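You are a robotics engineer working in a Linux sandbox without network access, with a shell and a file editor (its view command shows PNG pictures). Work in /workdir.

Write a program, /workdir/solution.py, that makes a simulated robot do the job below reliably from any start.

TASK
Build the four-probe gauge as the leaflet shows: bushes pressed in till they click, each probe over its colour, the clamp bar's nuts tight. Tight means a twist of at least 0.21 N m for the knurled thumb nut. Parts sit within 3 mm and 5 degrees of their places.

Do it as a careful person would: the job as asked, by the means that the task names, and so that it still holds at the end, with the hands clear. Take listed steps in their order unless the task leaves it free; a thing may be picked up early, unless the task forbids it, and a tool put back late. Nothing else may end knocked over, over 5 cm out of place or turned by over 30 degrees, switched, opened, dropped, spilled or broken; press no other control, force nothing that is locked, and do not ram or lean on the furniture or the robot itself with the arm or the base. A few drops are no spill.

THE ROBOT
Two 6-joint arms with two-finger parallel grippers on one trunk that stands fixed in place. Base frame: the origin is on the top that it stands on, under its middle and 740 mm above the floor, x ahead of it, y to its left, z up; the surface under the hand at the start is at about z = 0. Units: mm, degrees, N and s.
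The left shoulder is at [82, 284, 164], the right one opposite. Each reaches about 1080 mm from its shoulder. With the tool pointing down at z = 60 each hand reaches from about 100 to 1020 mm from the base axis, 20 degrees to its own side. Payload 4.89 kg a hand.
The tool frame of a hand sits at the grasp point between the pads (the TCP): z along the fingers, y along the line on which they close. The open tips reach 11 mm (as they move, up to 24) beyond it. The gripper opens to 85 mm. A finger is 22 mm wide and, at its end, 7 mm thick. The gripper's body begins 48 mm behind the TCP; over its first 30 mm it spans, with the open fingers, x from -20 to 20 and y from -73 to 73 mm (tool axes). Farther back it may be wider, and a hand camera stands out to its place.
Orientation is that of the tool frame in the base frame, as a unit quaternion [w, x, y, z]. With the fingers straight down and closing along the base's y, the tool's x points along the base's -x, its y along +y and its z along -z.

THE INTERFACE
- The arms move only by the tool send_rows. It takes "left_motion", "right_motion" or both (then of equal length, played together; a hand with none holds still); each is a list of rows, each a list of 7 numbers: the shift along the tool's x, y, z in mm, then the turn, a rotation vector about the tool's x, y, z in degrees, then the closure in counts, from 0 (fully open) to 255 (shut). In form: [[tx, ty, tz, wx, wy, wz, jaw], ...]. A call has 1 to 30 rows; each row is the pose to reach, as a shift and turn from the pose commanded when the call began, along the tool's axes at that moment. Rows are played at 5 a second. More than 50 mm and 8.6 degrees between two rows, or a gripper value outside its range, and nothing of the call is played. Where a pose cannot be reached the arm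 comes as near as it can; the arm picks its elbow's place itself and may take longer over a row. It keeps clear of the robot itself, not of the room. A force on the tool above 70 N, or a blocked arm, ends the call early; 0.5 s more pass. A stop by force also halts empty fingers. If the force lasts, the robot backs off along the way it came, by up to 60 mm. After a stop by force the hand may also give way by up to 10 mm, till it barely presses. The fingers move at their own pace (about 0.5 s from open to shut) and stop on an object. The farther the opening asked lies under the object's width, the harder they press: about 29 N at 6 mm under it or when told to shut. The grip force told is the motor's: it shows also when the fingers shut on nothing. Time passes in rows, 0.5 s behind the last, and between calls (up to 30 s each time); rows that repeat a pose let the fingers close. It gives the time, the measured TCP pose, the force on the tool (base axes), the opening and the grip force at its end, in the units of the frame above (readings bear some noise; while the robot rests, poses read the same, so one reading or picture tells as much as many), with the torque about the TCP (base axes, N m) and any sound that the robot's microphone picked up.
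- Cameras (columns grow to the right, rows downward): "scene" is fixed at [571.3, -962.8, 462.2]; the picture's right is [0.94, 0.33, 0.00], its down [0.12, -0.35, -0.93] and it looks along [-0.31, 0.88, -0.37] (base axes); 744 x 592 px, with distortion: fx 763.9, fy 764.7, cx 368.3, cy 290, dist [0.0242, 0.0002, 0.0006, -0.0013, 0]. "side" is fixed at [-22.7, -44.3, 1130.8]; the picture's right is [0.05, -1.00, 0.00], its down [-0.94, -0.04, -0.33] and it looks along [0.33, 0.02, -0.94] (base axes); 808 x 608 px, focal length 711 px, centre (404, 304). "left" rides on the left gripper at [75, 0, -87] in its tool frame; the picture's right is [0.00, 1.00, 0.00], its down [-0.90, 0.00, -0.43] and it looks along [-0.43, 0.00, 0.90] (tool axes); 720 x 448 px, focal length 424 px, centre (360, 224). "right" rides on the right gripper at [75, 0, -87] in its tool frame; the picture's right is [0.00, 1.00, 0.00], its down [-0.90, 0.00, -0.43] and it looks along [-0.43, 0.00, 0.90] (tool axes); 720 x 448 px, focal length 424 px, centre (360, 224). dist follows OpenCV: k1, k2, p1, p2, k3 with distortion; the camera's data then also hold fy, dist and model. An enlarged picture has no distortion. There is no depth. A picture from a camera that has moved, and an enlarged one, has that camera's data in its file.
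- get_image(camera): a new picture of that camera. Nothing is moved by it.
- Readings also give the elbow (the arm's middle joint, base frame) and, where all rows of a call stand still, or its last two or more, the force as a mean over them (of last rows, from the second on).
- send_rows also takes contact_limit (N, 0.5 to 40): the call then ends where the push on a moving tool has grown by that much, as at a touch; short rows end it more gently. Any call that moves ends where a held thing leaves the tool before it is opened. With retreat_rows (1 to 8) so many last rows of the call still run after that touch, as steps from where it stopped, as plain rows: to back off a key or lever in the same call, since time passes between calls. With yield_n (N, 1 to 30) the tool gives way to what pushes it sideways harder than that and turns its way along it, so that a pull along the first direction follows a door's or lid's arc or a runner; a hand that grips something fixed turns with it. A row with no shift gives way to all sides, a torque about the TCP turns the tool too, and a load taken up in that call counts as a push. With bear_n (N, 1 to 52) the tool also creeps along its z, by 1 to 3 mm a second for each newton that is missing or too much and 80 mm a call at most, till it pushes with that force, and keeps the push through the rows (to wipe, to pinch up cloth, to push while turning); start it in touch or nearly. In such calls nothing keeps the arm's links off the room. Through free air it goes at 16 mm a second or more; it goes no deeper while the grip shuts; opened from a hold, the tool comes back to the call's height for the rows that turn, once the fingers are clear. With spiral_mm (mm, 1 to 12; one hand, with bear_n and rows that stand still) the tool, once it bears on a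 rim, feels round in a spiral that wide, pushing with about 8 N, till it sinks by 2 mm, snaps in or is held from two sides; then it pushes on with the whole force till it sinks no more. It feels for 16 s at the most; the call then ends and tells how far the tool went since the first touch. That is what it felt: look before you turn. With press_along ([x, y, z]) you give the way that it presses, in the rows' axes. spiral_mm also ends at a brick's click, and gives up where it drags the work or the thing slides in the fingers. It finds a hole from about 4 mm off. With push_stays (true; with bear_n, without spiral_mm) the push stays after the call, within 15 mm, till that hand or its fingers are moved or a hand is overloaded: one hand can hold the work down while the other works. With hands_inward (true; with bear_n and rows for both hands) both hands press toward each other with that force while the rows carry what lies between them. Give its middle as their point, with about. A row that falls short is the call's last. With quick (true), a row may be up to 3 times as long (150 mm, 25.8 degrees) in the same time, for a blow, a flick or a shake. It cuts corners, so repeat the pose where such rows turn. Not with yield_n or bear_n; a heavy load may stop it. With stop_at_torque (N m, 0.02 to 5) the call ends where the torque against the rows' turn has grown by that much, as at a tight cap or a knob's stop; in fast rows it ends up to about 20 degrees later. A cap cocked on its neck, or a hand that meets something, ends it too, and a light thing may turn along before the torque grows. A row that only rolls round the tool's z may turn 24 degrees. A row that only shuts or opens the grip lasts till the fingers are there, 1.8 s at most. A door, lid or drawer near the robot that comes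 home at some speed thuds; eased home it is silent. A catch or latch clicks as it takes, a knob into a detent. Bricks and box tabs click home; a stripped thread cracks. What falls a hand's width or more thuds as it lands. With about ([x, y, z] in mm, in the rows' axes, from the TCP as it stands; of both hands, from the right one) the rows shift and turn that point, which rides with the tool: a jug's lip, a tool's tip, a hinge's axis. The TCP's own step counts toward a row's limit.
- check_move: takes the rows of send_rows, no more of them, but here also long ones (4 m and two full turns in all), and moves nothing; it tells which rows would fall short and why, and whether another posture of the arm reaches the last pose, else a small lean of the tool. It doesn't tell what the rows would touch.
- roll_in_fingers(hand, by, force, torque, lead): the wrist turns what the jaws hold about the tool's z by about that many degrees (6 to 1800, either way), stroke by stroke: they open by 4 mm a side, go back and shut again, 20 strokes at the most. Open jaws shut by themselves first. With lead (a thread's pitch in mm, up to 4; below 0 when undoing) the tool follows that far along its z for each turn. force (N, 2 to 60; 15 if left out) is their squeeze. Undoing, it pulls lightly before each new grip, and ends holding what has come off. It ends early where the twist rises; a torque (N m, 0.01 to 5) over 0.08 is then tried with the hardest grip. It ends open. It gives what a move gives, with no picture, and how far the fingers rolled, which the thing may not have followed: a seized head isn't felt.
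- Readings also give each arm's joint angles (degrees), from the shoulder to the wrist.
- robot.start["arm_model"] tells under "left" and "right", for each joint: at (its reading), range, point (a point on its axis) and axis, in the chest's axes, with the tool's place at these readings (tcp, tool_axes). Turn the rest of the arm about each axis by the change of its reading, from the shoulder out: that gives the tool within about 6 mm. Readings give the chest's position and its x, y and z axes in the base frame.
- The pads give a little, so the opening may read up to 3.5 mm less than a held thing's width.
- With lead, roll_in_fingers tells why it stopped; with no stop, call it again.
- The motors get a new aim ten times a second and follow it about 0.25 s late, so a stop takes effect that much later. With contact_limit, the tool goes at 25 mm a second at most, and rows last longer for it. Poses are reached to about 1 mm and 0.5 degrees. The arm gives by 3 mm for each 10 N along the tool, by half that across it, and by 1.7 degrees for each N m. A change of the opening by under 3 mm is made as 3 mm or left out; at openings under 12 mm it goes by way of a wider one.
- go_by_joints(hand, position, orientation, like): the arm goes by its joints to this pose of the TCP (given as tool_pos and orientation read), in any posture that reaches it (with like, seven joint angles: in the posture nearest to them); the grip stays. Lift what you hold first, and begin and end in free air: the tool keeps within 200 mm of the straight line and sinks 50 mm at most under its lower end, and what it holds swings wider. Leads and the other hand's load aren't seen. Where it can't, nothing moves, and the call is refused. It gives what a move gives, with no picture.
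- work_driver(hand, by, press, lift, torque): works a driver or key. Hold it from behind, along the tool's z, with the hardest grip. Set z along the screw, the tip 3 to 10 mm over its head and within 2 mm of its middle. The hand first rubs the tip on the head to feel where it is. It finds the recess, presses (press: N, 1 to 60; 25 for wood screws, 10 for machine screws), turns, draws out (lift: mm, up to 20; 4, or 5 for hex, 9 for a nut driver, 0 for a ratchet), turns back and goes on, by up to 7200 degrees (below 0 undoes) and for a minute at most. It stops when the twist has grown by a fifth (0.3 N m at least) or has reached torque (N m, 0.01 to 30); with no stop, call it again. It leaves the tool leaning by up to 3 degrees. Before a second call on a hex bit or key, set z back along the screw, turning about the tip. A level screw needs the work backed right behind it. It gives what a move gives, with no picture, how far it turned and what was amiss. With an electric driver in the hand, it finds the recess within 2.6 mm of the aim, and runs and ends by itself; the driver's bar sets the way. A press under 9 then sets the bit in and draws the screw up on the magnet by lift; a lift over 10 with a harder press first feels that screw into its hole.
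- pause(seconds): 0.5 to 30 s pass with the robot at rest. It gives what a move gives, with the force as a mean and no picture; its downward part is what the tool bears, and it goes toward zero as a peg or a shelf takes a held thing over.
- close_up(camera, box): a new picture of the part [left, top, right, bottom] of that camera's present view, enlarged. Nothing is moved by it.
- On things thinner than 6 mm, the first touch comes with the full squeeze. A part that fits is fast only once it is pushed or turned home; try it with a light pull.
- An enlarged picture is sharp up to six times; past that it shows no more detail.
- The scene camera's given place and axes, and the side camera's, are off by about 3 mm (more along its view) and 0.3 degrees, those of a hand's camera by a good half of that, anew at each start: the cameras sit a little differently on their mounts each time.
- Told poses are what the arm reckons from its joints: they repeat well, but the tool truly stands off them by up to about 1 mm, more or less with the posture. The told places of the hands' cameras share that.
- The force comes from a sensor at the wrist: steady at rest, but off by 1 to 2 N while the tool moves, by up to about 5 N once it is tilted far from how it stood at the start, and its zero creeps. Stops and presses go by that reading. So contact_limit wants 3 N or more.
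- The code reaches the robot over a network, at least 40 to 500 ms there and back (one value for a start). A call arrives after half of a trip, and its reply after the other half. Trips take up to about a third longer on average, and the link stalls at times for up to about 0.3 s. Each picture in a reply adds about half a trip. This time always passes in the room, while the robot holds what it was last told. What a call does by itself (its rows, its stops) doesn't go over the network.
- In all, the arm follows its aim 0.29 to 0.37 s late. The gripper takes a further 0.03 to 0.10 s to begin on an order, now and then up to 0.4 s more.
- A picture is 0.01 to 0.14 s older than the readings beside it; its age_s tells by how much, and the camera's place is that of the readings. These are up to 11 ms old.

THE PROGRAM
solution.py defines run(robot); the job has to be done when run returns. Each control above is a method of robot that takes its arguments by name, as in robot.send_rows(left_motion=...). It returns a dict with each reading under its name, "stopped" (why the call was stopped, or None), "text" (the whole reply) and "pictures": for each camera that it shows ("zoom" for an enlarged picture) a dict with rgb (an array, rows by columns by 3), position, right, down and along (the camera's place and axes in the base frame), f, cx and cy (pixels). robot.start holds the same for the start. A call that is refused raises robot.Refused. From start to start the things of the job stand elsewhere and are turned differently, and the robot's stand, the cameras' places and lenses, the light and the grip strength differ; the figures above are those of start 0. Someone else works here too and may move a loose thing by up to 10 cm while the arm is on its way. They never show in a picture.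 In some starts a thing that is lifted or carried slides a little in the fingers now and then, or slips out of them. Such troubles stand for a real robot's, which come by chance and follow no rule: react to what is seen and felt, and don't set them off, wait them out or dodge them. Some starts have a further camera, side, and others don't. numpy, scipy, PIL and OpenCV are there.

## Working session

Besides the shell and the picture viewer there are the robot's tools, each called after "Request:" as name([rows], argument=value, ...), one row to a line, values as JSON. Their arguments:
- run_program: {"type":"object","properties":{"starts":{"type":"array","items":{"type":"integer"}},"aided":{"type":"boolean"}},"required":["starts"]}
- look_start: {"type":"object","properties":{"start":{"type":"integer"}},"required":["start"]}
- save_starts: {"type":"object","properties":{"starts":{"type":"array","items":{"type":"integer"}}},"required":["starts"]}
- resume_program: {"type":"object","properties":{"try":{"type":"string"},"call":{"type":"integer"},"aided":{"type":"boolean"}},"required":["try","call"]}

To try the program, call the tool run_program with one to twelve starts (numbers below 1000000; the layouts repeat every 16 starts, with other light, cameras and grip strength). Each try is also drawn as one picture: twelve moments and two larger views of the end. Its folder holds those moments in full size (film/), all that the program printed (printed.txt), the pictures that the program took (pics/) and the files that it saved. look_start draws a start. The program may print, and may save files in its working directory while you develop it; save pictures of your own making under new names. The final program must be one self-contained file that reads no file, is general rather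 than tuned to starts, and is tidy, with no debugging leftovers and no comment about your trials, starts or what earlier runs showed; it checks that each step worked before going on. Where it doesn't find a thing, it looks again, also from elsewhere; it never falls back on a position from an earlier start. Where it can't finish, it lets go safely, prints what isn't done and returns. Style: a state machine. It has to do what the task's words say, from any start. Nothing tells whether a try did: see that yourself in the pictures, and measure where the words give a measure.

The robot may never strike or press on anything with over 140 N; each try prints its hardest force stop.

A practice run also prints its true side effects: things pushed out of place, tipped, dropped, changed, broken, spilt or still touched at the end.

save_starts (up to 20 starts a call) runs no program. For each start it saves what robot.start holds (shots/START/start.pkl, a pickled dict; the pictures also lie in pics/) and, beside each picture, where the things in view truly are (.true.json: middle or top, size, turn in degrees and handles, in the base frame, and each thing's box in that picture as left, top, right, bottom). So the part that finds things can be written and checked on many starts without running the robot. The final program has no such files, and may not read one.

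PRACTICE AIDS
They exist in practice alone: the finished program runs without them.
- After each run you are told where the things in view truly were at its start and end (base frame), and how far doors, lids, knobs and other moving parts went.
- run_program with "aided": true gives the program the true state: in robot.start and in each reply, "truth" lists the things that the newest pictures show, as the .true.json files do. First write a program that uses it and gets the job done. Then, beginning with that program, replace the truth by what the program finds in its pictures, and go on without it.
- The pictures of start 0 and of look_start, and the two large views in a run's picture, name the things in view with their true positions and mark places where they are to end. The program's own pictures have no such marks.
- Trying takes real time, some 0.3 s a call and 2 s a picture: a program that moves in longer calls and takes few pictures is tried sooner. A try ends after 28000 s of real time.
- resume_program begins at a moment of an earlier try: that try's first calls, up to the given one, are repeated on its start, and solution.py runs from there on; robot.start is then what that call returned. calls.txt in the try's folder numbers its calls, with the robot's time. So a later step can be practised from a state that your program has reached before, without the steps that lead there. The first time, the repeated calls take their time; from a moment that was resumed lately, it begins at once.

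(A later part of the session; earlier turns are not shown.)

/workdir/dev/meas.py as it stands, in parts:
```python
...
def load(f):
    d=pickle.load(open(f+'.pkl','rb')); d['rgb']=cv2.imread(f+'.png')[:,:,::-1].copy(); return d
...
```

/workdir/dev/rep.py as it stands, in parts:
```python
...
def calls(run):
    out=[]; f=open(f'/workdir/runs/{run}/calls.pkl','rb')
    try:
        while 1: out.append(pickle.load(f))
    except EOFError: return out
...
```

```bash
cd /workdir && cat src/e_motion.py src/f_plan.py
```

```text
# --------------------------------------------------------------------------------------------
# Moving
# --------------------------------------------------------------------------------------------

LEVEL = 158.0  # Hands travel with their lowest point above this height, clear of all the work.
HAND_GAP, LINK_GAP = 4.0, 24.0


def raised(poses, opening, load=None):
    """Poses moved straight up, as far as needed, to the travelling level."""
    points, radii = hand_cover(opening, load)
    return lifted(poses, np.maximum(LEVEL - (carry(poses, points)[..., 2] - radii).min(-1), 0))


class Body:
    """Both arms: their moves, grips and pictures. One arm works while the other is parked."""

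    def __init__(self, robot):
        self.robot, self.sounds = robot, []
        self.arms = [Arm(name, robot.start) for name in ("left", "right")]
        self.chance = np.random.default_rng(0)

    def other(self, arm):
        return self.arms[arm is self.arms[0]]

    def nearest_first(self, point):
        return sorted(self.arms, key=lambda arm: np.linalg.norm(arm.shoulder - point))

    @staticmethod
    def parking(arm):
        return shift(320, 610 * arm.side, 270) @ FINGERS_DOWN

    def leeway(self, arm, poses, opening, solids, neighbour=None):
        """By how much hand and links keep more than a safe distance; below 0 they do not.

        neighbour are the other arm's joint angles, if it is not parked.
        """
        other, angles = self.other(arm), arm.solve(poses)
        robot = TRUNK + other.solids(other.solve(self.parking(other)) if neighbour is None else neighbour)
        room = solids + [TABLE] + WALL_AND_SHELF
        valid, result = ~np.isnan(angles[..., 0]), np.full(poses.shape[:-2], -np.inf)
        if valid.any():
            middles, radii = hand_spheres(opening)
            middles = carry(poses[valid], middles)
            result[valid] = np.minimum.reduce([clearance(room, middles, radii, 20) - HAND_GAP,
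                                               clearance(robot, middles, radii) - LINK_GAP,
                                               arm.room(angles[valid], room + robot) - LINK_GAP])
        return result

    def access(self, arm, poses, opening, solids, load=None):
        """The least leeway on the way straight down to each pose from the travelling level."""
        tops = raised(poses, opening, load)
        ways = np.stack([poses + share * (tops - poses) for share in (0, 0.2, 0.5, 1)])
        return self.leeway(arm, ways, opening, solids).min(0)

    def call(self, control, **arguments):
        try:
            reply = getattr(self.robot, control)(**arguments)
        except self.robot.Refused as refusal:
            raise Trouble(f"{control} was refused: {refusal}") from None
        for arm in self.arms:
            if arm.name + "_tool_pos" in reply:
                arm.read(reply)
        self.sounds.append(str(reply.get("heard") or ""))
        return reply

    def play(self, arm, poses, **options):
        """Sends one call's rows; gives why it was stopped, if it was."""
        counts = float(np.clip(255 * (1 - arm.jaw / FULL_OPENING), 0, 255))
        rows = [np.concatenate(step_between(arm.commanded, pose)).tolist() + [counts] for pose in poses]
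        stopped = self.call("send_rows", **{arm.name + "_motion": rows}, **options)["stopped"]
        arm.commanded = arm.pose if stopped else poses[-1]
        return stopped

    def set_jaw(self, arm, opening):
        arm.jaw = min(opening, FULL_OPENING)
        self.play(arm, [arm.commanded] * 4)

    def glide(self, arm, poses, mm=40.0, degrees=7.2):
        """Follows a path through free air, easing in and out."""
        poses = np.concatenate([[arm.commanded], poses])
        effort = [max(*np.divide(gap_between(a, b), (mm, degrees)), 1e-6) for a, b in zip(poses, poses[1:])]
        effort = np.r_[0, np.cumsum(effort)]
        calls = int(np.ceil(effort[-1] / 24))
        count = int(np.ceil(effort[-1] / calls)) + 2
        pace = np.minimum(1, np.minimum(np.arange(1, count + 1), np.arange(count, 0, -1)) / 3 + 0.17)
        for call in range(calls):
            marks = (call + np.cumsum(pace) / pace.sum()) * effort[-1] / calls
            places = np.interp(marks, effort, np.arange(len(poses)) * (1 - 1e-9))
            rows = [pose_between(poses[int(place)], poses[int(place) + 1], place % 1) for place in places]
            stopped = self.play(arm, rows + rows[-1:])
            if stopped or np.any(np.greater(gap_between(arm.commanded, arm.pose), (8, 4))):
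                arm.commanded = arm.pose
                raise Trouble(f"the {arm.name} arm fell short ({stopped})")
            # Rows count from a pose that is never told, so its estimate follows the readings.
            arm.commanded = pose_between(arm.commanded, arm.pose, 0.3)

    def creep(self, arm, goal, step, limit):
        """Goes straight to the goal by short rows; tells whether a touch ended the move."""
        start = arm.commanded
        poses, way = line_between(start, goal, step, 2.0), goal[:3, 3] - start[:3, 3]
        for first in range(0, len(poses), 30):
            if self.play(arm, poses[first:first + 30], contact_limit=limit):
                on_line = pose_between(start, goal, (arm.pose[:3, 3] - start[:3, 3]) @ way / max(way @ way, 1e-6))
                if np.all(np.less(gap_between(on_line, arm.pose), (3, 2))):
                    arm.commanded = on_line
                return True
        return False

    def rise(self, arm):
        top = raised(arm.commanded, arm.opening, arm.load)
        if top[2, 3] > arm.commanded[2, 3] + 2:
            self.glide(arm, [top], 25)

    def route(self, arm, goal, opening, solids):
        """A path by the joints from where the arm is to the goal, round whatever is in the way."""
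        start, end = arm.solve(arm.commanded), arm.solve(goal)
        if np.isnan(start[0]):
            start = arm.angles.copy()
        start[5] += 360 * np.round((arm.angles[5] - start[5]) / 360)
        neighbour = self.other(arm).angles
        points, radii = hand_cover(opening, arm.load)

        def safety(poses):
            cover = carry(poses, points)
            return np.minimum.reduce([self.leeway(arm, poses, opening, solids, neighbour),
                                      (cover[..., 2] - radii).min(-1) - LEVEL + 4,
                                      clearance(solids, cover, radii, 20) - 8])

        least = np.clip(safety(np.array([arm.commanded, goal])).min(), -30, 0) - 3
        for spread in np.linspace(0, 1, 250) ** 0.7 if not np.isnan(end[0]) else ():
            bulge = spread * self.chance.normal(size=6) * (35, 25, 30, 45, 30, 40)
            count = int(np.max(np.abs(end - start) + 2 * np.abs(bulge)) / 3) + 3
            shares = np.linspace(0, 1, count)[1:, None]
            poses = arm.skeleton(start + shares * (end - start) + np.sin(np.pi * shares) * bulge)[0]
            if safety(poses).min() > least:
                return poses
        raise Trouble(f"no way is free for the {arm.name} arm")

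    def park(self, arm, solids):
        if gap_between(arm.pose, self.parking(arm))[0] > 10:
            self.rise(arm)
            self.glide(arm, self.route(arm, self.parking(arm), arm.opening, solids))

    def travel(self, arm, goal, solids, opening=None):
        """Up to the travelling level, over to the goal and straight down to it."""
        self.park(self.other(arm), solids)
        self.rise(arm)
        arm.jaw = arm.jaw if opening is None else min(opening, FULL_OPENING)
        opening = arm.opening if arm.load else arm.jaw
        top = raised(goal, opening, arm.load)
        self.glide(arm, self.route(arm, top, opening, solids))
        if top[2, 3] > goal[2, 3] + 0.5:
            self.glide(arm, [goal], 20)

    def look(self, arm, target=None, height=None, at_load=False):
        """A picture from the hand; with height an enlarged one, of so many mm round the target."""
        camera = arm.pose @ arm.mount
        spot = Z * camera[2, 3] / max(-camera[2, 2], 0.6) if target is None else carry(inverse(camera), target)
        if height is None:
            picture = self.call("get_image", camera=arm.name)["pictures"][arm.name]
        else:
            size = arm.picture_size
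            half = size / 2 * np.clip(height * arm.focal / spot[2] / size[1], 0.17, 0.95)
            middle = np.clip(spot[:2] / spot[2] * arm.focal + size / 2, half, size - half)
            box = np.round(np.r_[middle - half, middle + half]).astype(int).tolist()
            picture = self.call("close_up", camera=arm.name, box=box)["pictures"]["zoom"]
        other = self.other(arm)
        own = hand_blinds(arm.opening) + (arm.load.solids if arm.load and not at_load else [])
        blinds = [solid.moved(arm.pose) for solid in own] + arm.solids(arm.angles)[:3]
        return View(picture, arm, blinds + other.solids(other.angles) + TRUNK, spot[2])
# --------------------------------------------------------------------------------------------
# Planning looks, grasps and placements
# --------------------------------------------------------------------------------------------

RELEASE = 7.0  # How much wider than a part the fingers open to let it go.
HOVER = 45.0


class Slot:
    """A place in the frame for one part.

    The part rests at seat. It enters stroke above that, and may be let go up to drop above it.
    It goes in when it is off by no more than slack. The hand that brings it may lean by up to
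    lean and reach below the part's origin by up to overhang.
    """

    def __init__(self, shape, x, z, stroke, drop, slack, lean, overhang):
        self.shape, self.seat = shape, shift(x, 0, z)
        self.stroke, self.drop, self.slack, self.lean, self.overhang = stroke, drop, slack, lean, overhang
        self.filled = self.done = False
        self.setbacks = 0

    @property
    def name(self):
        return f"{self.shape.name} at {self.seat[0, 3]:+.0f} mm"


def slots_for(colours):
    """The leaflet's steps, in their order."""
    return ([Slot(BUSH, x, BEAM_TOP + 5.7, 14.8, 8, 1.5, 66, 12) for x in HOLES]
            + [Slot(PROBES[colour], x, BUSH_TOP + 9, PROBE_LENGTHS[colour] - 18, 10, 2.2, 66, 17)
               for x, colour in zip(HOLES, colours)]
            + [Slot(BAR, 0, POST_TOP, STUD_TOP - POST_TOP, 0, 1.2, 15, np.inf)]
            + [Slot(NUT, x, STUD_TOP + 5.1, 4.4, 0, 1.2, 35, 16) for x in STUDS])


def squeeze_cost(gap, ample):
    return (np.maximum(ample - gap, 0) / 1.5) ** 2


def swing_cost(arm, poses):
    return np.nan_to_num(np.abs(arm.solve(poses) - arm.angles).max(-1), nan=1e6) / 180


def pinches(part):
    """Ways to pinch a part: line of closing, points that the pads must cover, width, awkwardness."""
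    shape, axis = part.shape, part.axis
    if shape is BAR:
        for sign in (-1, 1):
            yield sign * part.pose[:3, 0], carry(part.pose, [(0, -5, 21), (0, 5, 21)]), 50.0, 0
        return
    level = pointing(part.at, axis, np.cross(Z, axis) if abs(axis[2]) < 0.999 else None)
    for index, (radius, low, high) in enumerate(shape.sections[:1 if shape is NUT else 2]):
        span = np.array([0.3, 0.7]) * min(high - low, 16) + 1.5 * index
        spots = part.at + np.outer(high - span, axis)
        for roll in range(0, 360, 12):
            yield (level @ turn(Z, roll))[:3, 1], spots, 2.0 * radius, 2.5 * index
    if abs(axis[2]) < 0.45:
        ends = part.at + np.outer((shape.tip, shape.top), axis)
        for across in (axis, -axis, unit(axis * (1, 1, 0)), -unit(axis * (1, 1, 0))):
            yield across, ends, np.ptp(part.skin @ across), 2.0
        for sign, roll in itertools.product((-1, 1), range(0, 360, 45) if shape.kind == "probe" else ()):
            rim = carry(level @ turn(Z, roll), [(5.5, 0, -9), (5.5, 0, 9)])
            if rim[:, 2].mean() > part.at[2] - 1:
                yield sign * axis, rim, 18.0, 2.5


def fit_fingers(tool, spots, width, part, fixed, loose, overhang):
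    """Where on the pads a part is best taken, and from what opening: cost, pose and opening."""
    offsets = np.array([(x, 0, depth - tip_reach(width)) for x in (-8, -5, -2, 0, 2, 5, 8) for depth in range(2, 13)])
    poses = np.repeat(tool[None], len(offsets), 0)
    poses[:, :3, 3] = carry(tool, offsets)
    on_pad = carry(inverse(tool), spots) - offsets[:, None]
    cover = np.minimum(PAD_HALF_WIDTH - np.abs(on_pad[..., 0]), tip_reach(width) - on_pad[..., 2]).min(1)
    shut = carry(poses, finger_points(width))
    floor_gap = clearance(fixed, shut, enough=4)
    usable = (cover > (0.8 if width > 30 else -1.2)) & (floor_gap > 0.9) & (clearance(loose, shut, enough=4) > 0)
    spare = overhang + ((shut - part.at) @ part.axis).min(1)
    usable &= (clearance(part.solids, shut, enough=4) > -0.4) & (spare > 0)
    if not usable.any():
        return None
    poses, on_pad, options = poses[usable], on_pad[usable].mean(1), []
    base = (0.45 * np.maximum(4.5 - cover[usable], 0) + 0.4 * np.maximum(2 - floor_gap[usable], 0)
            + 0.15 * np.maximum(4 - spare[usable], 0) + 0.02 * np.abs(on_pad[:, 0]) + 0.02 * (tip_reach(width) - on_pad[:, 2]))
    for side in (2.5, 4.0, 6.5):
        if width + 2 * side <= FULL_OPENING:
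            fingers = carry(poses, finger_points(width + 2 * side))
            # A hand is stopped by touch on its way down, so gaps below count less than those beside it.
            gap = np.minimum.reduce([clearance(fixed + loose, fingers + 4 * Z, enough=6),
                                     clearance(loose, fingers, enough=6) + 2,
                                     clearance(part.solids, fingers + 3 * Z, enough=6), np.full(len(poses), side)])
            costs = np.where((gap > 0.3) & (clearance(fixed + part.solids, fingers, enough=4) > 0.6),
                             base + squeeze_cost(gap, 5), np.inf)
            options.append((costs.min(), poses[costs.argmin()], width + 2 * side))
    best = min(options, key=lambda option: option[0], default=None)
    return best if best and np.isfinite(best[0]) else None


class Planner:
    """Chooses poses that the arms can take without touching anything they should not."""

    def __init__(self, body, bench):
        self.body, self.bench = body, bench

    def viewpoints(self, arm, points, solids, count, distance=0.0):
        """Poses at the travelling level from which a hand sees the points from different sides."""
        target, opening = points.mean(0), arm.opening if arm.load else FULL_OPENING
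        poses = np.array([turn(Z, yaw) @ FINGERS_DOWN @ turn(Y, pitch)
                          for yaw in np.arange(0, 360, 20) + self.body.chance.uniform(0, 20) for pitch in (-12, 3, 18)])
        cameras = poses @ arm.mount
        heights = raised(poses, opening, arm.load)[:, 2, 3] + cameras[:, 2, 3] + 1
        ways = cameras[:, :3, 2]
        eyes = target - ways * np.maximum((heights - target[2]) / -ways[:, 2], distance)[:, None]
        poses[:, :3, 3] = eyes - cameras[:, :3, 3]
        merit = np.array([1 - hidden(solids, eye, points, -0.6).mean() for eye in eyes]) * 2
        merit[self.body.leeway(arm, poses, opening, solids) < 3] = -np.inf
        merit -= 0.4 * swing_cost(arm, poses)
        chosen, apart = [], np.full(len(poses), 48.0)
        while len(chosen) < count and np.isfinite(merit.max()):
            best = np.argmax(merit + apart / 30)
            chosen.append(best)
            apart, merit[best] = np.minimum(apart, angle_between(ways, ways[best])), -np.inf
        rolls = arm.solve(poses[chosen])[:, 5]
        order = np.argsort(rolls * (1 if chosen and arm.angles[5] < rolls.mean() else -1))
        return poses[chosen][order]

    def grasp(self, part, slots, unrest):
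        """The best way to take a part: to put it in a slot if that can be, else to lay it out better.

        unrest shuffles the choice, so that a grasp that has failed is not just tried again.
        """
        body, shape, solids = self.body, part.shape, self.bench.solids(part)
        floor = block(-900, 1200, -1500, 1500, -200, np.clip(part.skin[:, 2].min(), -1, 3))
        near = [solid for solid in solids if solid.distance(part.at) < 130]
        loose = solids_of(other for other in self.bench.loose if other is not part)
        fixed = [floor] + [solid for solid in self.bench.fixed_solids() if solid.distance(part.at) < 130]
        ways = []
        for across, spots, width, awkward in pinches(part):
            aside = abs(90 - angle_between(across, Z))
            for pitch in range(-60, 61, 10) if aside < 30 else ():
                tool = pointing(spots.mean(0), across[2] * across - Z, across) @ turn(Y, pitch)
                lean = angle_between(tool[:3, 2], -part.axis)
                cost = awkward + (aside / 15) ** 2 + (pitch / 50) ** 2
                if not awkward and lean <= slots[0].lean:
                    blind = lean > 22 and tool[:3, 0] @ part.axis > 0 and shape is not BUSH
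                    ways.append((cost + (lean / 40) ** 2 + 3 * blind, tool, spots, width, True))
                if shape is not BAR:
                    ways.append((cost + 5, tool, spots, width, False))
        options = []
        for rank, arm in enumerate(body.nearest_first(part.at)):
            tools = np.array([tool @ shift(0, 0, 5 - tip_reach(width)) for _, tool, _, width, _ in ways])
            for way, leeway in zip(ways, body.leeway(arm, tools, 30, near)):
                if leeway > -6:
                    options.append((way[0] + 0.7 * rank + unrest * body.chance.random(), arm) + way[1:])
        best = None
        for cost, arm, tool, spots, width, direct in sorted(options, key=lambda option: option[0]):
            if best and cost > best.cost:
                break
            fingers = fit_fingers(tool, spots, width, part, fixed, loose, slots[0].overhang if direct else np.inf)
            if not fingers or best and cost + fingers[0] > best.cost:
                continue
            extra, pose, opening = fingers
            across = pose[:3, 1]
            hover = shift(*HOVER * unit(Z - across[2] * across)) @ pose
            load = self.as_held(part, pose)
            leeway = min(body.access(arm, np.array([pose, hover]), opening, solids, load))
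            cost += extra + max(6 - leeway, 0) / 6
            if leeway < 0 or best and cost > best.cost:
                continue
            if self.placement(arm, load, width, slots, solids) if direct else self.lay_out(arm, load, width, solids):
                best = SimpleNamespace(cost=cost, arm=arm, pose=pose, hover=hover, opening=opening,
                                       width=width, load=load, direct=direct)
        return best

    @staticmethod
    def as_held(part, tool):
        """The part in the tool's frame, squared up by the pads; a turned part gets the tool's y."""
        load = part.moved(inverse(tool))
        if part.shape is not BAR and abs(load.axis[1]) < 0.5:
            load.pose = pointing(load.at, load.axis * (1, 0, 1), Y)
        return load

    def placement(self, arm, load, width, slots, solids):
        """The slot and the turn of the hand in which a held part goes in with the most room."""
        best = None
        for slot in slots:
            yaws = (0, 180) if slot.shape is BAR else range(0, 360, 10)
            seats = np.array([slot.seat @ turn(Z, yaw) for yaw in yaws])
            tools = self.bench.frame.pose @ seats @ inverse(load.pose)
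            fingers = carry(tools, np.vstack([finger_points(width), finger_points(width + RELEASE)]))
            drops = np.arange(slot.drop + 5.0)
            gaps = np.array([clearance(solids, fingers + drop * Z, enough=6) for drop in drops])
            first = np.argmax(gaps >= 1.5, 0)
            usable = (gaps.max(0) >= 1.5) & (first <= slot.drop)
            if not usable.any():
                continue
            seats, first, gaps = seats[usable], first[usable], gaps[:, usable]
            tools = lifted(tools[usable], drops[first])
            leeway = self.body.access(arm, tools, width + RELEASE, solids, load)
            costs = (squeeze_cost(gaps[first + 4, np.arange(len(first))], 5) + 0.1 * first
                     + np.maximum(8 - leeway, 0) / 4 + swing_cost(arm, tools))
            k = np.argmin(np.where(leeway >= 0, costs, np.inf))
            if leeway[k] >= 0 and not (best and best.cost <= costs[k]):
                best = SimpleNamespace(cost=costs[k], slot=slot, seat=seats[k], drop=drops[first[k]])
        return best

    def lay_out(self, arm, load, width, solids):
        """A pose in which to put a held part down on the free table, where it is easy to take."""
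        shape, rests = load.shape, []
        for tilt, extra in ((0, 0), (20, 0.5), (90, 4)) if shape is NUT else ((84, 0), (100, 0.5), (114, 1)):
            tools = np.array([turn(Y, tilt) @ turn(Z, roll) for roll in range(0, 360, 5)]) @ inverse(load.pose)
            tool = tools[tools[:, 2, 2].argmin()]
            points, radii = hand_cover(width + RELEASE, load)
            low = carry(tool, load.skin)[:, 2].min()
            height = max(0.8 - low, (np.where(radii > 0, HAND_GAP + 1, 0.8) + radii - carry(tool, points)[:, 2]).max())
            steep = angle_between(tool[:3, 2], -Z)
            if height + low < 5 and steep < 62:
                rests.append((extra + (steep / 45) ** 2 + (height + low) / 3, lifted(tool, height)))
        if not rests:
            return None
        tool = min(rests, key=lambda rest: rest[0])[1]
        spots = np.array([(x, y, 10.0) for x in range(150, 501, 25) for y in range(-230, 421, 25)])
        costs = (np.linalg.norm(spots - arm.pose[:3, 3], axis=1) / 500
                 + np.maximum(110 - clearance(solids + TRUNK, spots[:, None], enough=110), 0) / 15)
        places = np.array([standing(x, y, yaw) for x, y, _ in spots[np.argsort(costs)[:40]] for yaw in range(0, 360, 30)])
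        # The part is laid so that the hand can next come at it aslant from its head's end.
        again = shift(0, 0, 12) @ turn(Y, 0 if shape is NUT else 45) @ FINGERS_DOWN @ shift(0, 0, -15)
        leeway = np.minimum(self.body.access(arm, places @ tool, width + RELEASE, solids, load),
                            self.body.access(arm, places @ again, 40, solids) + 4)
        costs = (np.repeat(np.sort(costs)[:40], 12) + np.maximum(10 - leeway, 0) / 5
                 + 0.5 * swing_cost(arm, places @ tool))
        best = np.argmin(np.where(leeway >= 0, costs, np.inf))
        return SimpleNamespace(pose=places[best] @ tool) if leeway[best] >= 0 else None

    def upright(self, tips, opening, solids, sweep=0):
        """An arm and its pose with the finger tips straight over a point and room to roll by sweep."""
        yaws = np.arange(0, 360, 10)
        poses = np.array([shift(*tips + tip_reach(opening) * Z) @ turn(Z, yaw) @ FINGERS_DOWN for yaw in yaws])
        gaps = clearance(solids, carry(lifted(poses, 4), finger_points(opening)), enough=8)
        options = []
        for arm in self.body.arms:
            leeway = np.minimum(self.body.access(arm, poses, opening, solids), gaps - 2)
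            leeway = np.min([np.roll(leeway, k) for k in range(-sweep // 10, sweep // 10 + 1)], 0)
            away = gap_between(arm.pose, self.body.parking(arm))[0] < 10
            costs = np.where(leeway >= 0, np.maximum(6 - leeway, 0) / 3 + swing_cost(arm, poses) + 3 * away, np.inf)
            options.append((costs.min(), arm, poses[costs.argmin()]))
        cost, arm, pose = min(options, key=lambda option: option[0])
        if not np.isfinite(cost):
            raise Trouble("no hand can come straight over the place")
        return arm, pose
```

```bash
cd /workdir && cat build.sh dev/devwrap.py dev/sub.py dev/rep.py dev/ex.py; ls runs; df -h /workdir | tail -1
```

```text
#!/bin/bash
# build.sh final | dev ["extra python"]
cd /workdir
python3 - "$@" <<'P'
import glob,sys
s='\n\n\n'.join(open(f).read().strip('\n') for f in sorted(glob.glob('src/*.py')))+'\n'
if sys.argv[1]=='dev': s+=open('dev/devwrap.py').read()+'\n'+'\n'.join(sys.argv[2:])+'\n'
compile(s,'solution.py','exec'); open('solution.py','w').write(s); print(len(s.splitlines()),'lines')
P


# ================= development wrapper =================
import pickle, time, os, sys
np.set_printoptions(precision=2, suppress=True, linewidth=200)
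DEV = dict(calls=[], t0=time.time(), states=0, truth=[], fits=0)
LOG = open('log.txt', 'w', buffering=1)
def log(*a): print(f"[{len(DEV['calls'])+DEV.get('base',0):4d} {time.time()-DEV['t0']:5.0f}s]", *a, file=LOG)
def _named():
    d = {n: globals()[n] for n in ('BUSH', 'NUT', 'BAR', 'FRAME', 'BUSH_BOARD', 'BAR_BOARD', 'LEAFLET')}
    d.update({'P' + c: p for c, p in PROBES.items()})
    d.update({n: globals()[n] for n in ('Job', 'Body', 'Bench', 'Planner', 'Arm', 'Slot', 'Thing', 'View', 'Solid', 'State')})
    return d
class _P(pickle.Pickler):
    def persistent_id(self, o):
        if isinstance(o, Rec): return 'robot'
        if isinstance(o, (Shape, type)):
            for n, v in _named().items():
                if v is o: return n
class _U(pickle.Unpickler):
    def persistent_load(self, n): return self.robot if n == 'robot' else _named()[n]
def _vget(self):
    d = dict(self.__dict__); d['maps'] = {}; d['rgb'] = d['rgb'].astype(np.float16); return d
def _vset(self, d): self.__dict__.update(d); self.rgb = self.rgb.astype(np.float32)
View.__getstate__, View.__setstate__ = _vget, _vset
def load_job(f, robot):
    u = _U(open(f, 'rb')); u.robot = robot; job = u.load(); old = job.bench.slots
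    if old:
        for a, b in zip(old, slots_for([s.shape.colour for s in old[4:8]])):
            keep = {k: getattr(a, k) for k in ('filled', 'done', 'setbacks') + ('seat',) * a.filled}
            a.__dict__.update(b.__dict__); a.__dict__.update(keep)
    for k, v in vars(Job(robot)).items(): job.__dict__.setdefault(k, v)
    return job
class Rec:
    def __init__(self, robot): self.r, self.start, self.Refused = robot, robot.start, robot.Refused
    def __getattr__(self, name):
        def f(**kw):
            r = getattr(self.r, name)(**kw)
            keep = {k: v for k, v in r.items() if k != 'pictures'}
            keep['pictures'] = {c: dict(p, rgb=cv2.imencode('.png', np.ascontiguousarray(p['rgb']))[1]) for c, p in (r.get('pictures') or {}).items()}
            DEV['calls'].append(name)
            with open('calls.pkl', 'ab') as o: pickle.dump((name, kw, keep), o)
            if r.get('truth') and r.get('pictures'): DEV['truth'] = r['truth']
            if name not in ('get_image', 'close_up'):
                h = kw.get('hand') or ('left' if 'left_motion' in kw else 'right')
                o = {k: v for k, v in kw.items() if not k.endswith('motion')}
                if o or r['stopped'] or r.get('heard') or VERBOSE:
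                    log('   ', name, h, o, r[h + '_tool_pos'], 'F', r[h + '_wrist_force'], 'gap', r[h + '_finger_gap'], r[h + '_finger_force'], 'STOP ' + r['stopped'][:150] if r['stopped'] else '', 'HEARD ' + str(r.get('heard')) if r.get('heard') else '')
                if name == 'roll_in_fingers': log('      ', r['text'][:330].replace('\n', ' '))
            for k in r:
                if 'leant' in k and k not in DEV: DEV[k] = 1; log('!!!', k)
            return r
        return f
VERBOSE = False
NAMES = {'bush': 'brass guide bush', 'nut': 'knurled thumb nut', 'clamp bar': 'red clamp bar', 'frame': 'gauge frame', 'bar board': 'clamp bar board'}
def vs_truth(th):
    sh = th.shape; c = carry(th.pose, (sh.skin.min(0) + sh.skin.max(0)) / 2); name = NAMES.get(sh.name, sh.name.replace('probe', 'gauge probe'))
    t = min([t for t in DEV['truth'] if t['name'] == name], key=lambda t: np.linalg.norm(c - t['centre']), default=None)
    s = f"{sh.name} {th.at.round(1)} tilt {angle_between(th.axis, Z):.0f}"
    return s + (f" (err {(c - t['centre']).round(1)} true tilt {t['tilt']})" if t else '')
def _wrap(owner, name, after):
    f = getattr(owner, name)
    def g(*a, **k):
        t = time.time(); r = f(*a, **k); after(a, r, time.time() - t); return r
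    setattr(owner, name, g)
_fit = fit
def fit(thing, views, solids, doubt, *a, **k):
    p = thing.pose; r = _fit(thing, views, solids, doubt, *a, **k)
    DEV['last'] = (thing, r)
    if sys._getframe(1).f_code.co_name in ('refit', 'pick', 'sits', 'calibrate'):
        log('      fit', sys._getframe(1).f_code.co_name, f'q {r:.2f} moved', (thing.at - p[:3, 3]).round(1), f'{gap_between(p, thing.pose)[1]:.1f}deg', vs_truth(thing))
    if sys._getframe(1).f_code.co_name == 'measure_load': DEV.setdefault('loadq', []).append(round(float(r), 2))
    return r
_fp = fit_part
def fit_part(*a):
    r = _fp(*a)
    if r[1] and r[0] > 0.25: log(f'      part {r[0]:.2f}', vs_truth(r[1]))
    return r
def _g(a, r, t):
    log(f'      grasp {t:.1f}s', r and f"{r.arm.name} cost {r.cost:.1f} direct {r.direct} w {r.width:.1f} open {r.opening:.1f} tilt {angle_between(r.pose[:3,2],-Z):.0f} lean {angle_between(r.load.axis,-Z):.0f} camside {r.load.axis[0]<0} at {r.load.at} tcp {r.pose[:3,3]}")
_wrap(Planner, 'grasp', _g)
def _m(a, r, t):
    L = a[1].load; log('      load', L.at, 'axis', L.axis, f'lean {angle_between(L.axis,-Z):.1f}', DEV.pop('loadq', ''), vs_truth(L.moved(a[1].pose)))
_wrap(Job, 'measure_load', _m)
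def _state(name):
    f = getattr(Job, name)
    def g(self):
        n = len(DEV['calls']) + DEV.get('base', 0)
        log('STATE', name, self.slot and self.slot.name)
        if name not in ('choose',) and not DEV.get('replay'):
            with open(f'state_{n:04d}_{name}.pkl', 'wb') as o: _P(o).dump(self)
        try: r = f(self)
        except Trouble as e: log('TROUBLE', e); raise
        if name == 'calibrate': log('mounts', [a.mount[:3, 3] for a in self.body.arms], [s.name for s in self.bench.slots[4:8]])
        if STOP and STOP(self, name, r): return None
        return r
    setattr(Job, name, g)
for _s in State: _state(_s.name.lower())
STOP = RESUME = None
def run(robot):
    rec = Rec(robot)
    if RESUME: rec.start = pickle.load(open(os.path.dirname(RESUME) + '/start.pkl', 'rb'))
    pickle.dump({k: v for k, v in rec.start.items()}, open('start.pkl', 'wb'))
    try:
        if RESUME:
            job = load_job(RESUME, rec); n, name = os.path.basename(RESUME)[6:-4].split('_', 1); DEV['base'] = int(n)
            job.run(State[name.upper()])
        else:
            job = Job(rec); job.run()
    except Exception as e:
        import traceback; log('CRASH', traceback.format_exc()); print('CRASH', repr(e)[:200]); raise SystemExit(1)
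    print(f"calls {len(DEV['calls'])}, setbacks {job.setbacks}, real {time.time()-DEV['t0']:.0f}s")
def sub(f,*pairs):
    f='/workdir/src/'+f if '/' not in f else f
    s=open(f).read()
    for a,b in zip(pairs[::2],pairs[1::2]):
        assert s.count(a)==1,(f,s.count(a),a)
        s=s.replace(a,b)
    open(f,'w').write(s)
"""offline access to recorded runs: job,R=snap(run,prefix)"""
import glob,sys,os,time,pickle
_cwd=os.getcwd(); os.makedirs('/tmp/rep',exist_ok=True)
for f in sorted(glob.glob('/workdir/src/*.py')): exec(compile(open(f).read(),f,'exec'))
exec(compile(open('/workdir/dev/devwrap.py').read().replace("open('log.txt', 'w', buffering=1)","sys.stdout"),'devwrap','exec'))
DEV['replay']=True
_lib=open('/workdir/dev/lib.py').read(); exec('def draw'+_lib.split('def draw')[1])
def grid(ims,cols,scale=1):
    ims=[cv2.resize(i,None,fx=scale,fy=scale,interpolation=cv2.INTER_AREA) for i in ims]
    H=max(i.shape[0] for i in ims);W=max(i.shape[1] for i in ims); M=np.zeros((-(-len(ims)//cols)*H,cols*W,3),np.uint8)
    for k,i in enumerate(ims): M[k//cols*H:k//cols*H+i.shape[0],k%cols*W:k%cols*W+i.shape[1]]=i
    return M
def calls(run):
    out=[]; f=open(f'/workdir/runs/{run}/calls.pkl','rb')
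    try:
        while 1: out.append(pickle.load(f))
    except EOFError: return out
class Diverged(Exception): pass
class Replay(Rec):
    class Refused(Exception): pass
    def __init__(s,run,n):
        s.start=pickle.load(open(f'/workdir/runs/{run}/start.pkl','rb')); s.calls=calls(run); s.n=n
        first=int(os.path.basename(sorted(glob.glob(f'/workdir/runs/{run}/state_*'))[0])[6:10]); s.n-=first
        for c in s.calls[:s.n]:
            if c[2].get('truth') and c[2]['pictures']: DEV['truth']=c[2]['truth']
    def __getattr__(s,name):
        def f(**kw):
            if s.n>=len(s.calls) or s.calls[s.n][0]!=name: raise Diverged(name)
            r=dict(s.calls[s.n][2]); s.n+=1
            r['pictures']={c:dict(p,rgb=cv2.imdecode(p['rgb'],1)) for c,p in r['pictures'].items()}
            if r.get('truth') and r['pictures']: DEV['truth']=r['truth']
            return r
        return f
def snap(run,prefix):
    f=sorted(glob.glob(f'/workdir/runs/{run}/state_*{prefix}*'))[0]
    R=Replay(run,int(os.path.basename(f)[6:10])); return load_job(f,R),R
def recorded_views(job,R,until):
    """the views that were taken between the snapshot and call number `until` (count from the snapshot)"""
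    views=[]
    for name,kw,r in R.calls[R.n:R.n+until]:
        if name in('get_image','close_up'):
            arm=next(a for a in job.body.arms if a.name==kw['camera']); o=job.body.other(arm); p=list(r['pictures'].values())[0]
            c=arm.pose@arm.mount
            views.append(View(dict(p,rgb=cv2.imdecode(p['rgb'],1)),arm,[s.moved(arm.pose) for s in hand_blinds(arm.opening)]+arm.solids(arm.angles)[:3]+o.solids(o.angles)+TRUNK,(c[2,3]-20)/max(-c[2,2],.6)))
            if r.get('truth'): DEV['truth']=r['truth']
        else:
            for a in job.body.arms: a.read(r)
    return views
"""re-run all recorded examine states offline; usage: ex.py kind run..."""
exec(open('/workdir/dev/rep.py').read())
log=lambda *a:None
def examines(run,kind=''):
    fs=sorted(glob.glob(f'/workdir/runs/{run}/state_*'),key=os.path.getmtime)
    for f,g in zip(fs,fs[1:]):
        if f.endswith('examine.pkl'):
            job=load_job(f,Replay.__new__(Replay)) if 0 else None
            job,R=snap(run,os.path.basename(f)[6:])
            if kind in job.part.shape.name and job.part.shape is not BAR:
                n=int(os.path.basename(g)[6:10])-int(os.path.basename(f)[6:10])
                yield f,job,recorded_views(job,R,n)
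if __name__=='__main__':
  for run in sys.argv[2:]:
    for f,job,views in examines(run,sys.argv[1]):
        p=job.part; b=job.bench
        for thing in b.fixtures.values():
            if clearance(thing.solids, p.solids[0].skin(), enough=60) < 50: b.refit(thing, views, (1, 1, 0.5, 0, 0, 0.3), (2, 1.2))
        found=find_parts([p.shape],views,b.solids(p),p.at[:2]+[[-40],[40]],[p])
        print(run,os.path.basename(f)[6:10],vs_truth(found[0]) if found else 'NONE',flush=True)
002_start0
003_start13
004_start9
005_start13
006_start12
007_start12
008_start0
008_start1
008_start2
008_start3
009_start10
009_start11
009_start12
009_start13
009_start14
009_start15
009_start4
009_start5
009_start6
009_start7
009_start8
009_start9
011_start0
011_start1
011_start2
011_start4
012_start2
013_start0
013_start2
013_start3
013_start4
014_start2
/dev/vda        252G  3.9G   78G   5% /
```

```bash
cd /workdir && grep -v "fit refit\|STATE choose" runs/014_start2/log.txt | sed 's/: the force on the tool changed.*//' | cut -c1-420 | tail -90
```

```text
[ 356   477s] STATE examine nut at -102 mm
[ 362   486s]       part 0.77 nut [ 263.1 -398.9   15.7] tilt 3 (err [ 0.2  1.1 -2.3] true tilt 0)
[ 362   486s]       part 0.77 nut [ 263.1 -398.9   15.7] tilt 3 (err [ 0.1  1.2 -2.3] true tilt 0)
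[ 362   486s] STATE pick nut at -102 mm
[ 362   487s]       grasp 0.7s right cost 1.1 direct True w 28.0 open 41.0 tilt 10 lean 12 camside False at [-5.  -0.  17.5] tcp [ 261.39 -399.84   33.79]
[ 366   495s]       fit pick q 0.72 moved [ 1.1  0.5 -0.2] 1.1deg nut [ 264.2 -398.5   15.4] tilt 2 (err [ 1.3  1.6 -2.6] true tilt 0)
[ 368   498s]     send_rows right {'contact_limit': 6} [262.6, -399.7, 33.5] F [0.6, -1.1, 1.5] gap 40.7 0.1  
[ 370   503s]     send_rows right {'contact_limit': 25} [262.9, -399.8, 72.9] F [0.6, -1.1, 0.0] gap 27.2 21.7  
[ 371   505s] STATE insert nut at -102 mm
[ 374   509s]       load [-4.89  0.29 17.19] axis [ 0.17  0.   -0.99] lean 9.8 [0.76] nut [ 267.3 -175.8  168. ] tilt 1 (err [ 1.3  0.2 -2. ] true tilt 1)
[ 377   512s]       load [-4.93  0.28 17.18] axis [ 0.17  0.   -0.99] lean 9.8 [0.75] nut [ 267.8 -175.6  154.2] tilt 0 (err [ 0.8  0.4 -1.8] true tilt 1)
[ 379   516s]     send_rows right {'contact_limit': 7} [266.2, -176.2, 156.0] F [3.6, -1.5, 1.8] gap 27.2 21.0  
[ 381   522s]     send_rows right {'contact_limit': 4} [266.4, -176.7, 155.8] F [1.4, -0.6, 1.1] gap 27.2 21.6 STOP stopped in row 8 (right hand)
[ 383   526s]     send_rows right {'contact_limit': 4} [266.0, -176.2, 155.8] F [3.9, -2.2, 0.8] gap 27.2 21.3 STOP stopped in row 5 (right hand)
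[ 387   532s] STATE confirm nut at +102 mm
[ 389   534s]       fit sits q 0.89 moved [ 0.6 -0.2 -2.9] 1.1deg nut [ 267.7 -175.8  136.4] tilt 1 (err [-0.3  0.2 -0.6] true tilt 0)
[ 393   539s]       fit sits q 0.91 moved [ 0.2 -0.3 -2.4] 1.0deg nut [ 267.8 -175.9  136.7] tilt 1 (err [-0.2  0.2 -0.3] true tilt 0)
[ 393   539s] STATE tighten nut at +102 mm
[ 396   543s]     send_rows right {'contact_limit': 6} [267.4, -175.1, 154.8] F [0.3, -0.3, 1.3] gap 40.0 0.1  
[ 397   597s]     roll_in_fingers right {'hand': 'right', 'by': 1800, 'torque': 0.3, 'lead': 1.25} [268.0, -175.0, 151.8] F [-0.4, -0.6, 0.5] gap 41.6 0.1  
[ 397   597s]        clock: 895.5 left_tool_pos: [320.2, 609.8, 269.8] left_orientation: [0.0, 0.002, 1.0, 0.001] left_wrist_force: [0.5, -0.2, -0.2] left_mean force: [0.43, 0.21, -0.12] left_wrist_torque: [0.04, 0.06, 0.03] left_finger_gap: 85.3 left_finger_force: 0.1 left_joint angles: [-60.6, -27.8, 0.0, 121.9, 94.2, 90.1, -60.8] left_elbow: [-30
[ 398   658s]     roll_in_fingers right {'hand': 'right', 'by': 1800, 'torque': 0.3, 'lead': 1.25} [266.6, -176.5, 148.7] F [0.0, -0.9, 1.0] gap 41.2 0.1  
[ 398   658s]        clock: 956.0 left_tool_pos: [320.2, 609.8, 269.8] left_orientation: [0.0, 0.002, 1.0, 0.001] left_wrist_force: [0.2, -0.1, -0.3] left_mean force: [0.38, 0.14, -0.03] left_wrist_torque: [0.02, 0.01, 0.03] left_finger_gap: 85.3 left_finger_force: 0.0 left_joint angles: [-60.6, -27.8, 0.0, 121.9, 94.2, 90.1, -60.8] left_elbow: [-30
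[ 399   702s]     roll_in_fingers right {'hand': 'right', 'by': 1800, 'torque': 0.3, 'lead': 1.25} [266.6, -176.1, 147.1] F [0.0, -0.5, 0.7] gap 41.2 0.1 STOP the twist at the wrist rose to the torque asked for 
[ 399   702s]        clock: 991.4 left_tool_pos: [320.2, 609.8, 269.8] left_orientation: [0.0, 0.002, 1.0, 0.001] left_wrist_force: [0.3, 0.2, -0.3] left_mean force: [0.38, 0.21, -0.05] left_wrist_torque: [-0.02, 0.01, 0.04] left_finger_gap: 85.3 left_finger_force: 0.1 left_joint angles: [-60.6, -27.8, 0.0, 121.9, 94.2, 90.1, -60.8] left_elbow: [-30
[ 400   703s] STATE examine nut at -102 mm
[ 406   714s]       part 0.80 nut [ 400.3 -280.    16.2] tilt 1 (err [ 0.3  0.1 -1.8] true tilt 0)
[ 406   714s]       part 0.80 nut [ 400.2 -280.    16.2] tilt 1 (err [ 0.2  0.1 -1.8] true tilt 0)
[ 406   714s] STATE pick nut at -102 mm
[ 406   715s]       grasp 1.7s right cost 0.1 direct True w 28.0 open 41.0 tilt 0 lean 1 camside True at [ 0.  -0.  16.5] tcp [ 400.36 -280.     32.7 ]
[ 410   723s]       fit pick q 0.59 moved [-0.4 -0.7  0.3] 0.1deg nut [ 399.9 -280.7   16.5] tilt 1 (err [-0.1 -0.6 -1.5] true tilt 0)
[ 412   726s]     send_rows right {'contact_limit': 6} [400.0, -280.5, 32.6] F [0.3, -0.5, 0.9] gap 41.2 0.0  
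[ 414   731s]     send_rows right {'contact_limit': 25} [400.2, -280.7, 72.6] F [0.1, -0.4, 0.4] gap 27.6 21.2  
[ 415   733s] STATE insert nut at -102 mm
[ 418   737s]       load [-0.69  0.19 15.75] axis [-0.01 -0.   -1.  ] lean 0.8 [0.83] nut [238.9  25.8 167.3] tilt 0 (err [-0.1 -1.2 -0.7] true tilt 1)
[ 421   740s]       load [-0.7   0.18 15.74] axis [-0.02 -0.   -1.  ] lean 1.1 [0.78] nut [240.   25.4 153.8] tilt 1 (err [ 0.  -1.5 -0.2] true tilt 1)
[ 423   745s]     send_rows right {'contact_limit': 7} [238.8, 25.6, 152.9] F [-3.3, -2.3, 1.0] gap 27.6 20.7  
[ 425   753s]     send_rows right {'contact_limit': 4} [238.7, 25.4, 153.3] F [-0.3, -0.1, 0.9] gap 27.6 21.3 STOP stopped in row 8 (right hand)
[ 427   760s]     send_rows right {'contact_limit': 4} [238.8, 25.9, 153.4] F [-0.6, -0.8, 0.9] gap 27.6 20.9 STOP stopped in row 7 (right hand)
[ 431   766s] STATE confirm nut at -102 mm
[ 433   768s]       fit sits q 0.81 moved [-0.3 -0.1 -3.2] 1.4deg nut [238.4  25.2 136.4] tilt 1 (err [ 0.5 -0.8 -0.6] true tilt 0)
[ 437   773s]       fit sits q 0.86 moved [ 0.2  0.  -2.9] 1.3deg nut [238.5  25.4 136.7] tilt 1 (err [ 0.5 -0.5 -0.3] true tilt 0)
[ 437   773s] TROUBLE the nut at -102 mm is not in its place
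[ 437   773s] STATE recover nut at -102 mm
[ 437   773s] STATE survey nut at -102 mm
[ 462   798s] STATE list_parts nut at -102 mm
[ 462   799s]       part 0.38 nut [230.8  24.2 144. ] tilt 91 (err [-5.3 -1.6  9.1] true tilt 0)
[ 462   799s]       part 0.29 nut [ 604.6 -327.6   75.4] tilt 138 (err [ 338.9 -151.6  -50.1] true tilt 0)
[ 462   799s] STATE examine nut at -102 mm
[ 468   809s]       part 0.78 nut [237.7  25.  137. ] tilt 1 (err [-0.3 -1.  -0. ] true tilt 0)
[ 468   810s] TROUBLE the nut is not where it was
[ 468   810s] STATE recover nut at -102 mm
[ 468   810s] STATE survey nut at -102 mm
[ 494   839s] STATE list_parts nut at -102 mm
[ 494   840s]       part 0.34 nut [236.7  34.9 138.4] tilt 86 (err [0.2 7.6 3.3] true tilt 0)
[ 494   840s] TROUBLE no nut is in the pictures
[ 494   840s] STATE recover nut at -102 mm
```

```bash
cd /workdir && export OMP_NUM_THREADS=1 OPENBLAS_NUM_THREADS=1 && python3 - <<'P'
import pickle
f=open('runs/014_start2/calls.pkl','rb')
try:
    while 1:
        n,kw,r=pickle.load(f)
        if n=='roll_in_fingers':
            print(kw); print({k:v for k,v in r.items() if k not in('truth','pictures','text') and not k.startswith('left') and not k.startswith('chest')}); print(r['text'][-700:]); print()
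except EOFError: pass
P
ls runs/014_start2 | head -40; cat runs/014_start2/printed.txt
```

```text
{'hand': 'right', 'by': 1800, 'torque': 0.3, 'lead': 1.25}
{'stopped': None, 'clock': 895.5, 'right_tool_pos': [268.0, -175.0, 151.8], 'right_orientation': [-0.004, 0.906, 0.423, 0.007], 'right_wrist_force': [-0.4, -0.6, 0.5], 'right_mean force': [-0.22, -0.76, 0.87], 'right_wrist_torque': [0.09, -0.06, 0.01], 'right_finger_gap': 41.6, 'right_finger_force': 0.1, 'right_joint angles': [24.6, -23.5, 0.0, 137.8, 115.1, 89.5, 154.6], 'right_elbow': [-97.0, -484.0, 553.9], 'fingers rolled': 950.0, 'strokes': 6}
t_mean force: [0.43, 0.21, -0.12]
left_wrist_torque: [0.04, 0.06, 0.03]
left_finger_gap: 85.3
left_finger_force: 0.1
left_joint angles: [-60.6, -27.8, 0.0, 121.9, 94.2, 90.1, -60.8]
left_elbow: [-30.9, 244.0, 540.1]
right_tool_pos: [268.0, -175.0, 151.8]
right_orientation: [-0.004, 0.906, 0.423, 0.007]
right_wrist_force: [-0.4, -0.6, 0.5]
right_mean force: [-0.22, -0.76, 0.87]
right_wrist_torque: [0.09, -0.06, 0.01]
right_finger_gap: 41.6
right_finger_force: 0.1
right_joint angles: [24.6, -23.5, 0.0, 137.8, 115.1, 89.5, 154.6]
right_elbow: [-97.0, -484.0, 553.9]
chest position: [0.0, -0.0, 164.1]
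chest axes: [[1.0, 0.0, 0.0], [0.0, 1.0, 0.0], [0.0, 0.0, 1.0]]
fingers rolled: 950.0
strokes: 6

{'hand': 'right', 'by': 1800, 'torque': 0.3, 'lead': 1.25}
{'stopped': None, 'clock': 956.0, 'right_tool_pos': [266.6, -176.5, 148.7], 'right_orientation': [0.003, 0.907, 0.422, 0.005], 'right_wrist_force': [0.0, -0.9, 1.0], 'right_mean force': [-0.01, -0.84, 1.13], 'right_wrist_torque': [0.13, -0.02, -0.01], 'right_finger_gap': 41.2, 'right_finger_force': 0.1, 'right_joint angles': [25.2, -23.2, 0.0, 138.1, 115.5, 90.4, 155.3], 'right_elbow': [-93.9, -484.9, 555.1], 'fingers rolled': 900.0, 'strokes': 6}
ft_mean force: [0.38, 0.14, -0.03]
left_wrist_torque: [0.02, 0.01, 0.03]
left_finger_gap: 85.3
left_finger_force: 0.0
left_joint angles: [-60.6, -27.8, 0.0, 121.9, 94.2, 90.1, -60.8]
left_elbow: [-30.9, 244.0, 540.1]
right_tool_pos: [266.6, -176.5, 148.7]
right_orientation: [0.003, 0.907, 0.422, 0.005]
right_wrist_force: [0.0, -0.9, 1.0]
right_mean force: [-0.01, -0.84, 1.13]
right_wrist_torque: [0.13, -0.02, -0.01]
right_finger_gap: 41.2
right_finger_force: 0.1
right_joint angles: [25.2, -23.2, 0.0, 138.1, 115.5, 90.4, 155.3]
right_elbow: [-93.9, -484.9, 555.1]
chest position: [0.0, -0.0, 164.1]
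chest axes: [[1.0, 0.0, 0.0], [0.0, 1.0, 0.0], [0.0, 0.0, 1.0]]
fingers rolled: 900.0
strokes: 6

{'hand': 'right', 'by': 1800, 'torque': 0.3, 'lead': 1.25}
{'stopped': 'the twist at the wrist rose to the torque asked for', 'clock': 991.4, 'right_tool_pos': [266.6, -176.1, 147.1], 'right_orientation': [0.005, 0.34, 0.94, -0.001], 'right_wrist_force': [0.0, -0.5, 0.7], 'right_mean force': [0.06, -0.36, 0.82], 'right_wrist_torque': [0.08, 0.01, 0.01], 'right_finger_gap': 41.2, 'right_finger_force': 0.1, 'right_joint angles': [25.3, -22.8, 0.0, 138.1, 115.6, 90.5, 65.1], 'right_elbow': [-92.1, -484.1, 555.9], 'fingers rolled': 306.0, 'strokes': 4}
.02, 0.01, 0.04]
left_finger_gap: 85.3
left_finger_force: 0.1
left_joint angles: [-60.6, -27.8, 0.0, 121.9, 94.2, 90.1, -60.8]
left_elbow: [-30.9, 244.0, 540.1]
right_tool_pos: [266.6, -176.1, 147.1]
right_orientation: [0.005, 0.34, 0.94, -0.001]
right_wrist_force: [0.0, -0.5, 0.7]
right_mean force: [0.06, -0.36, 0.82]
right_wrist_torque: [0.08, 0.01, 0.01]
right_finger_gap: 41.2
right_finger_force: 0.1
right_joint angles: [25.3, -22.8, 0.0, 138.1, 115.6, 90.5, 65.1]
right_elbow: [-92.1, -484.1, 555.9]
chest position: [0.0, -0.0, 164.1]
chest axes: [[1.0, 0.0, 0.0], [0.0, 1.0, 0.0], [0.0, 0.0, 1.0]]
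fingers rolled: 306.0
strokes: 4
stopped: the twist at the wrist rose to the torque asked for

calls.pkl
calls.txt
film
film.png
log.txt
pics
printed.txt
solution.py
start.pkl
state_0356_examine.pkl
state_0362_pick.pkl
state_0371_insert.pkl
state_0387_confirm.pkl
state_0393_tighten.pkl
state_0400_examine.pkl
state_0406_pick.pkl
state_0415_insert.pkl
state_0431_confirm.pkl
state_0437_recover.pkl
state_0437_survey.pkl
state_0462_examine.pkl
state_0462_list_parts.pkl
state_0468_recover.pkl
state_0468_survey.pkl
state_0494_list_parts.pkl
state_0494_recover.pkl
confirm: the nut at -102 mm is not in its place
examine: the nut is not where it was
choose: no nut is in the pictures
calls 138, setbacks 3, real 840s
```

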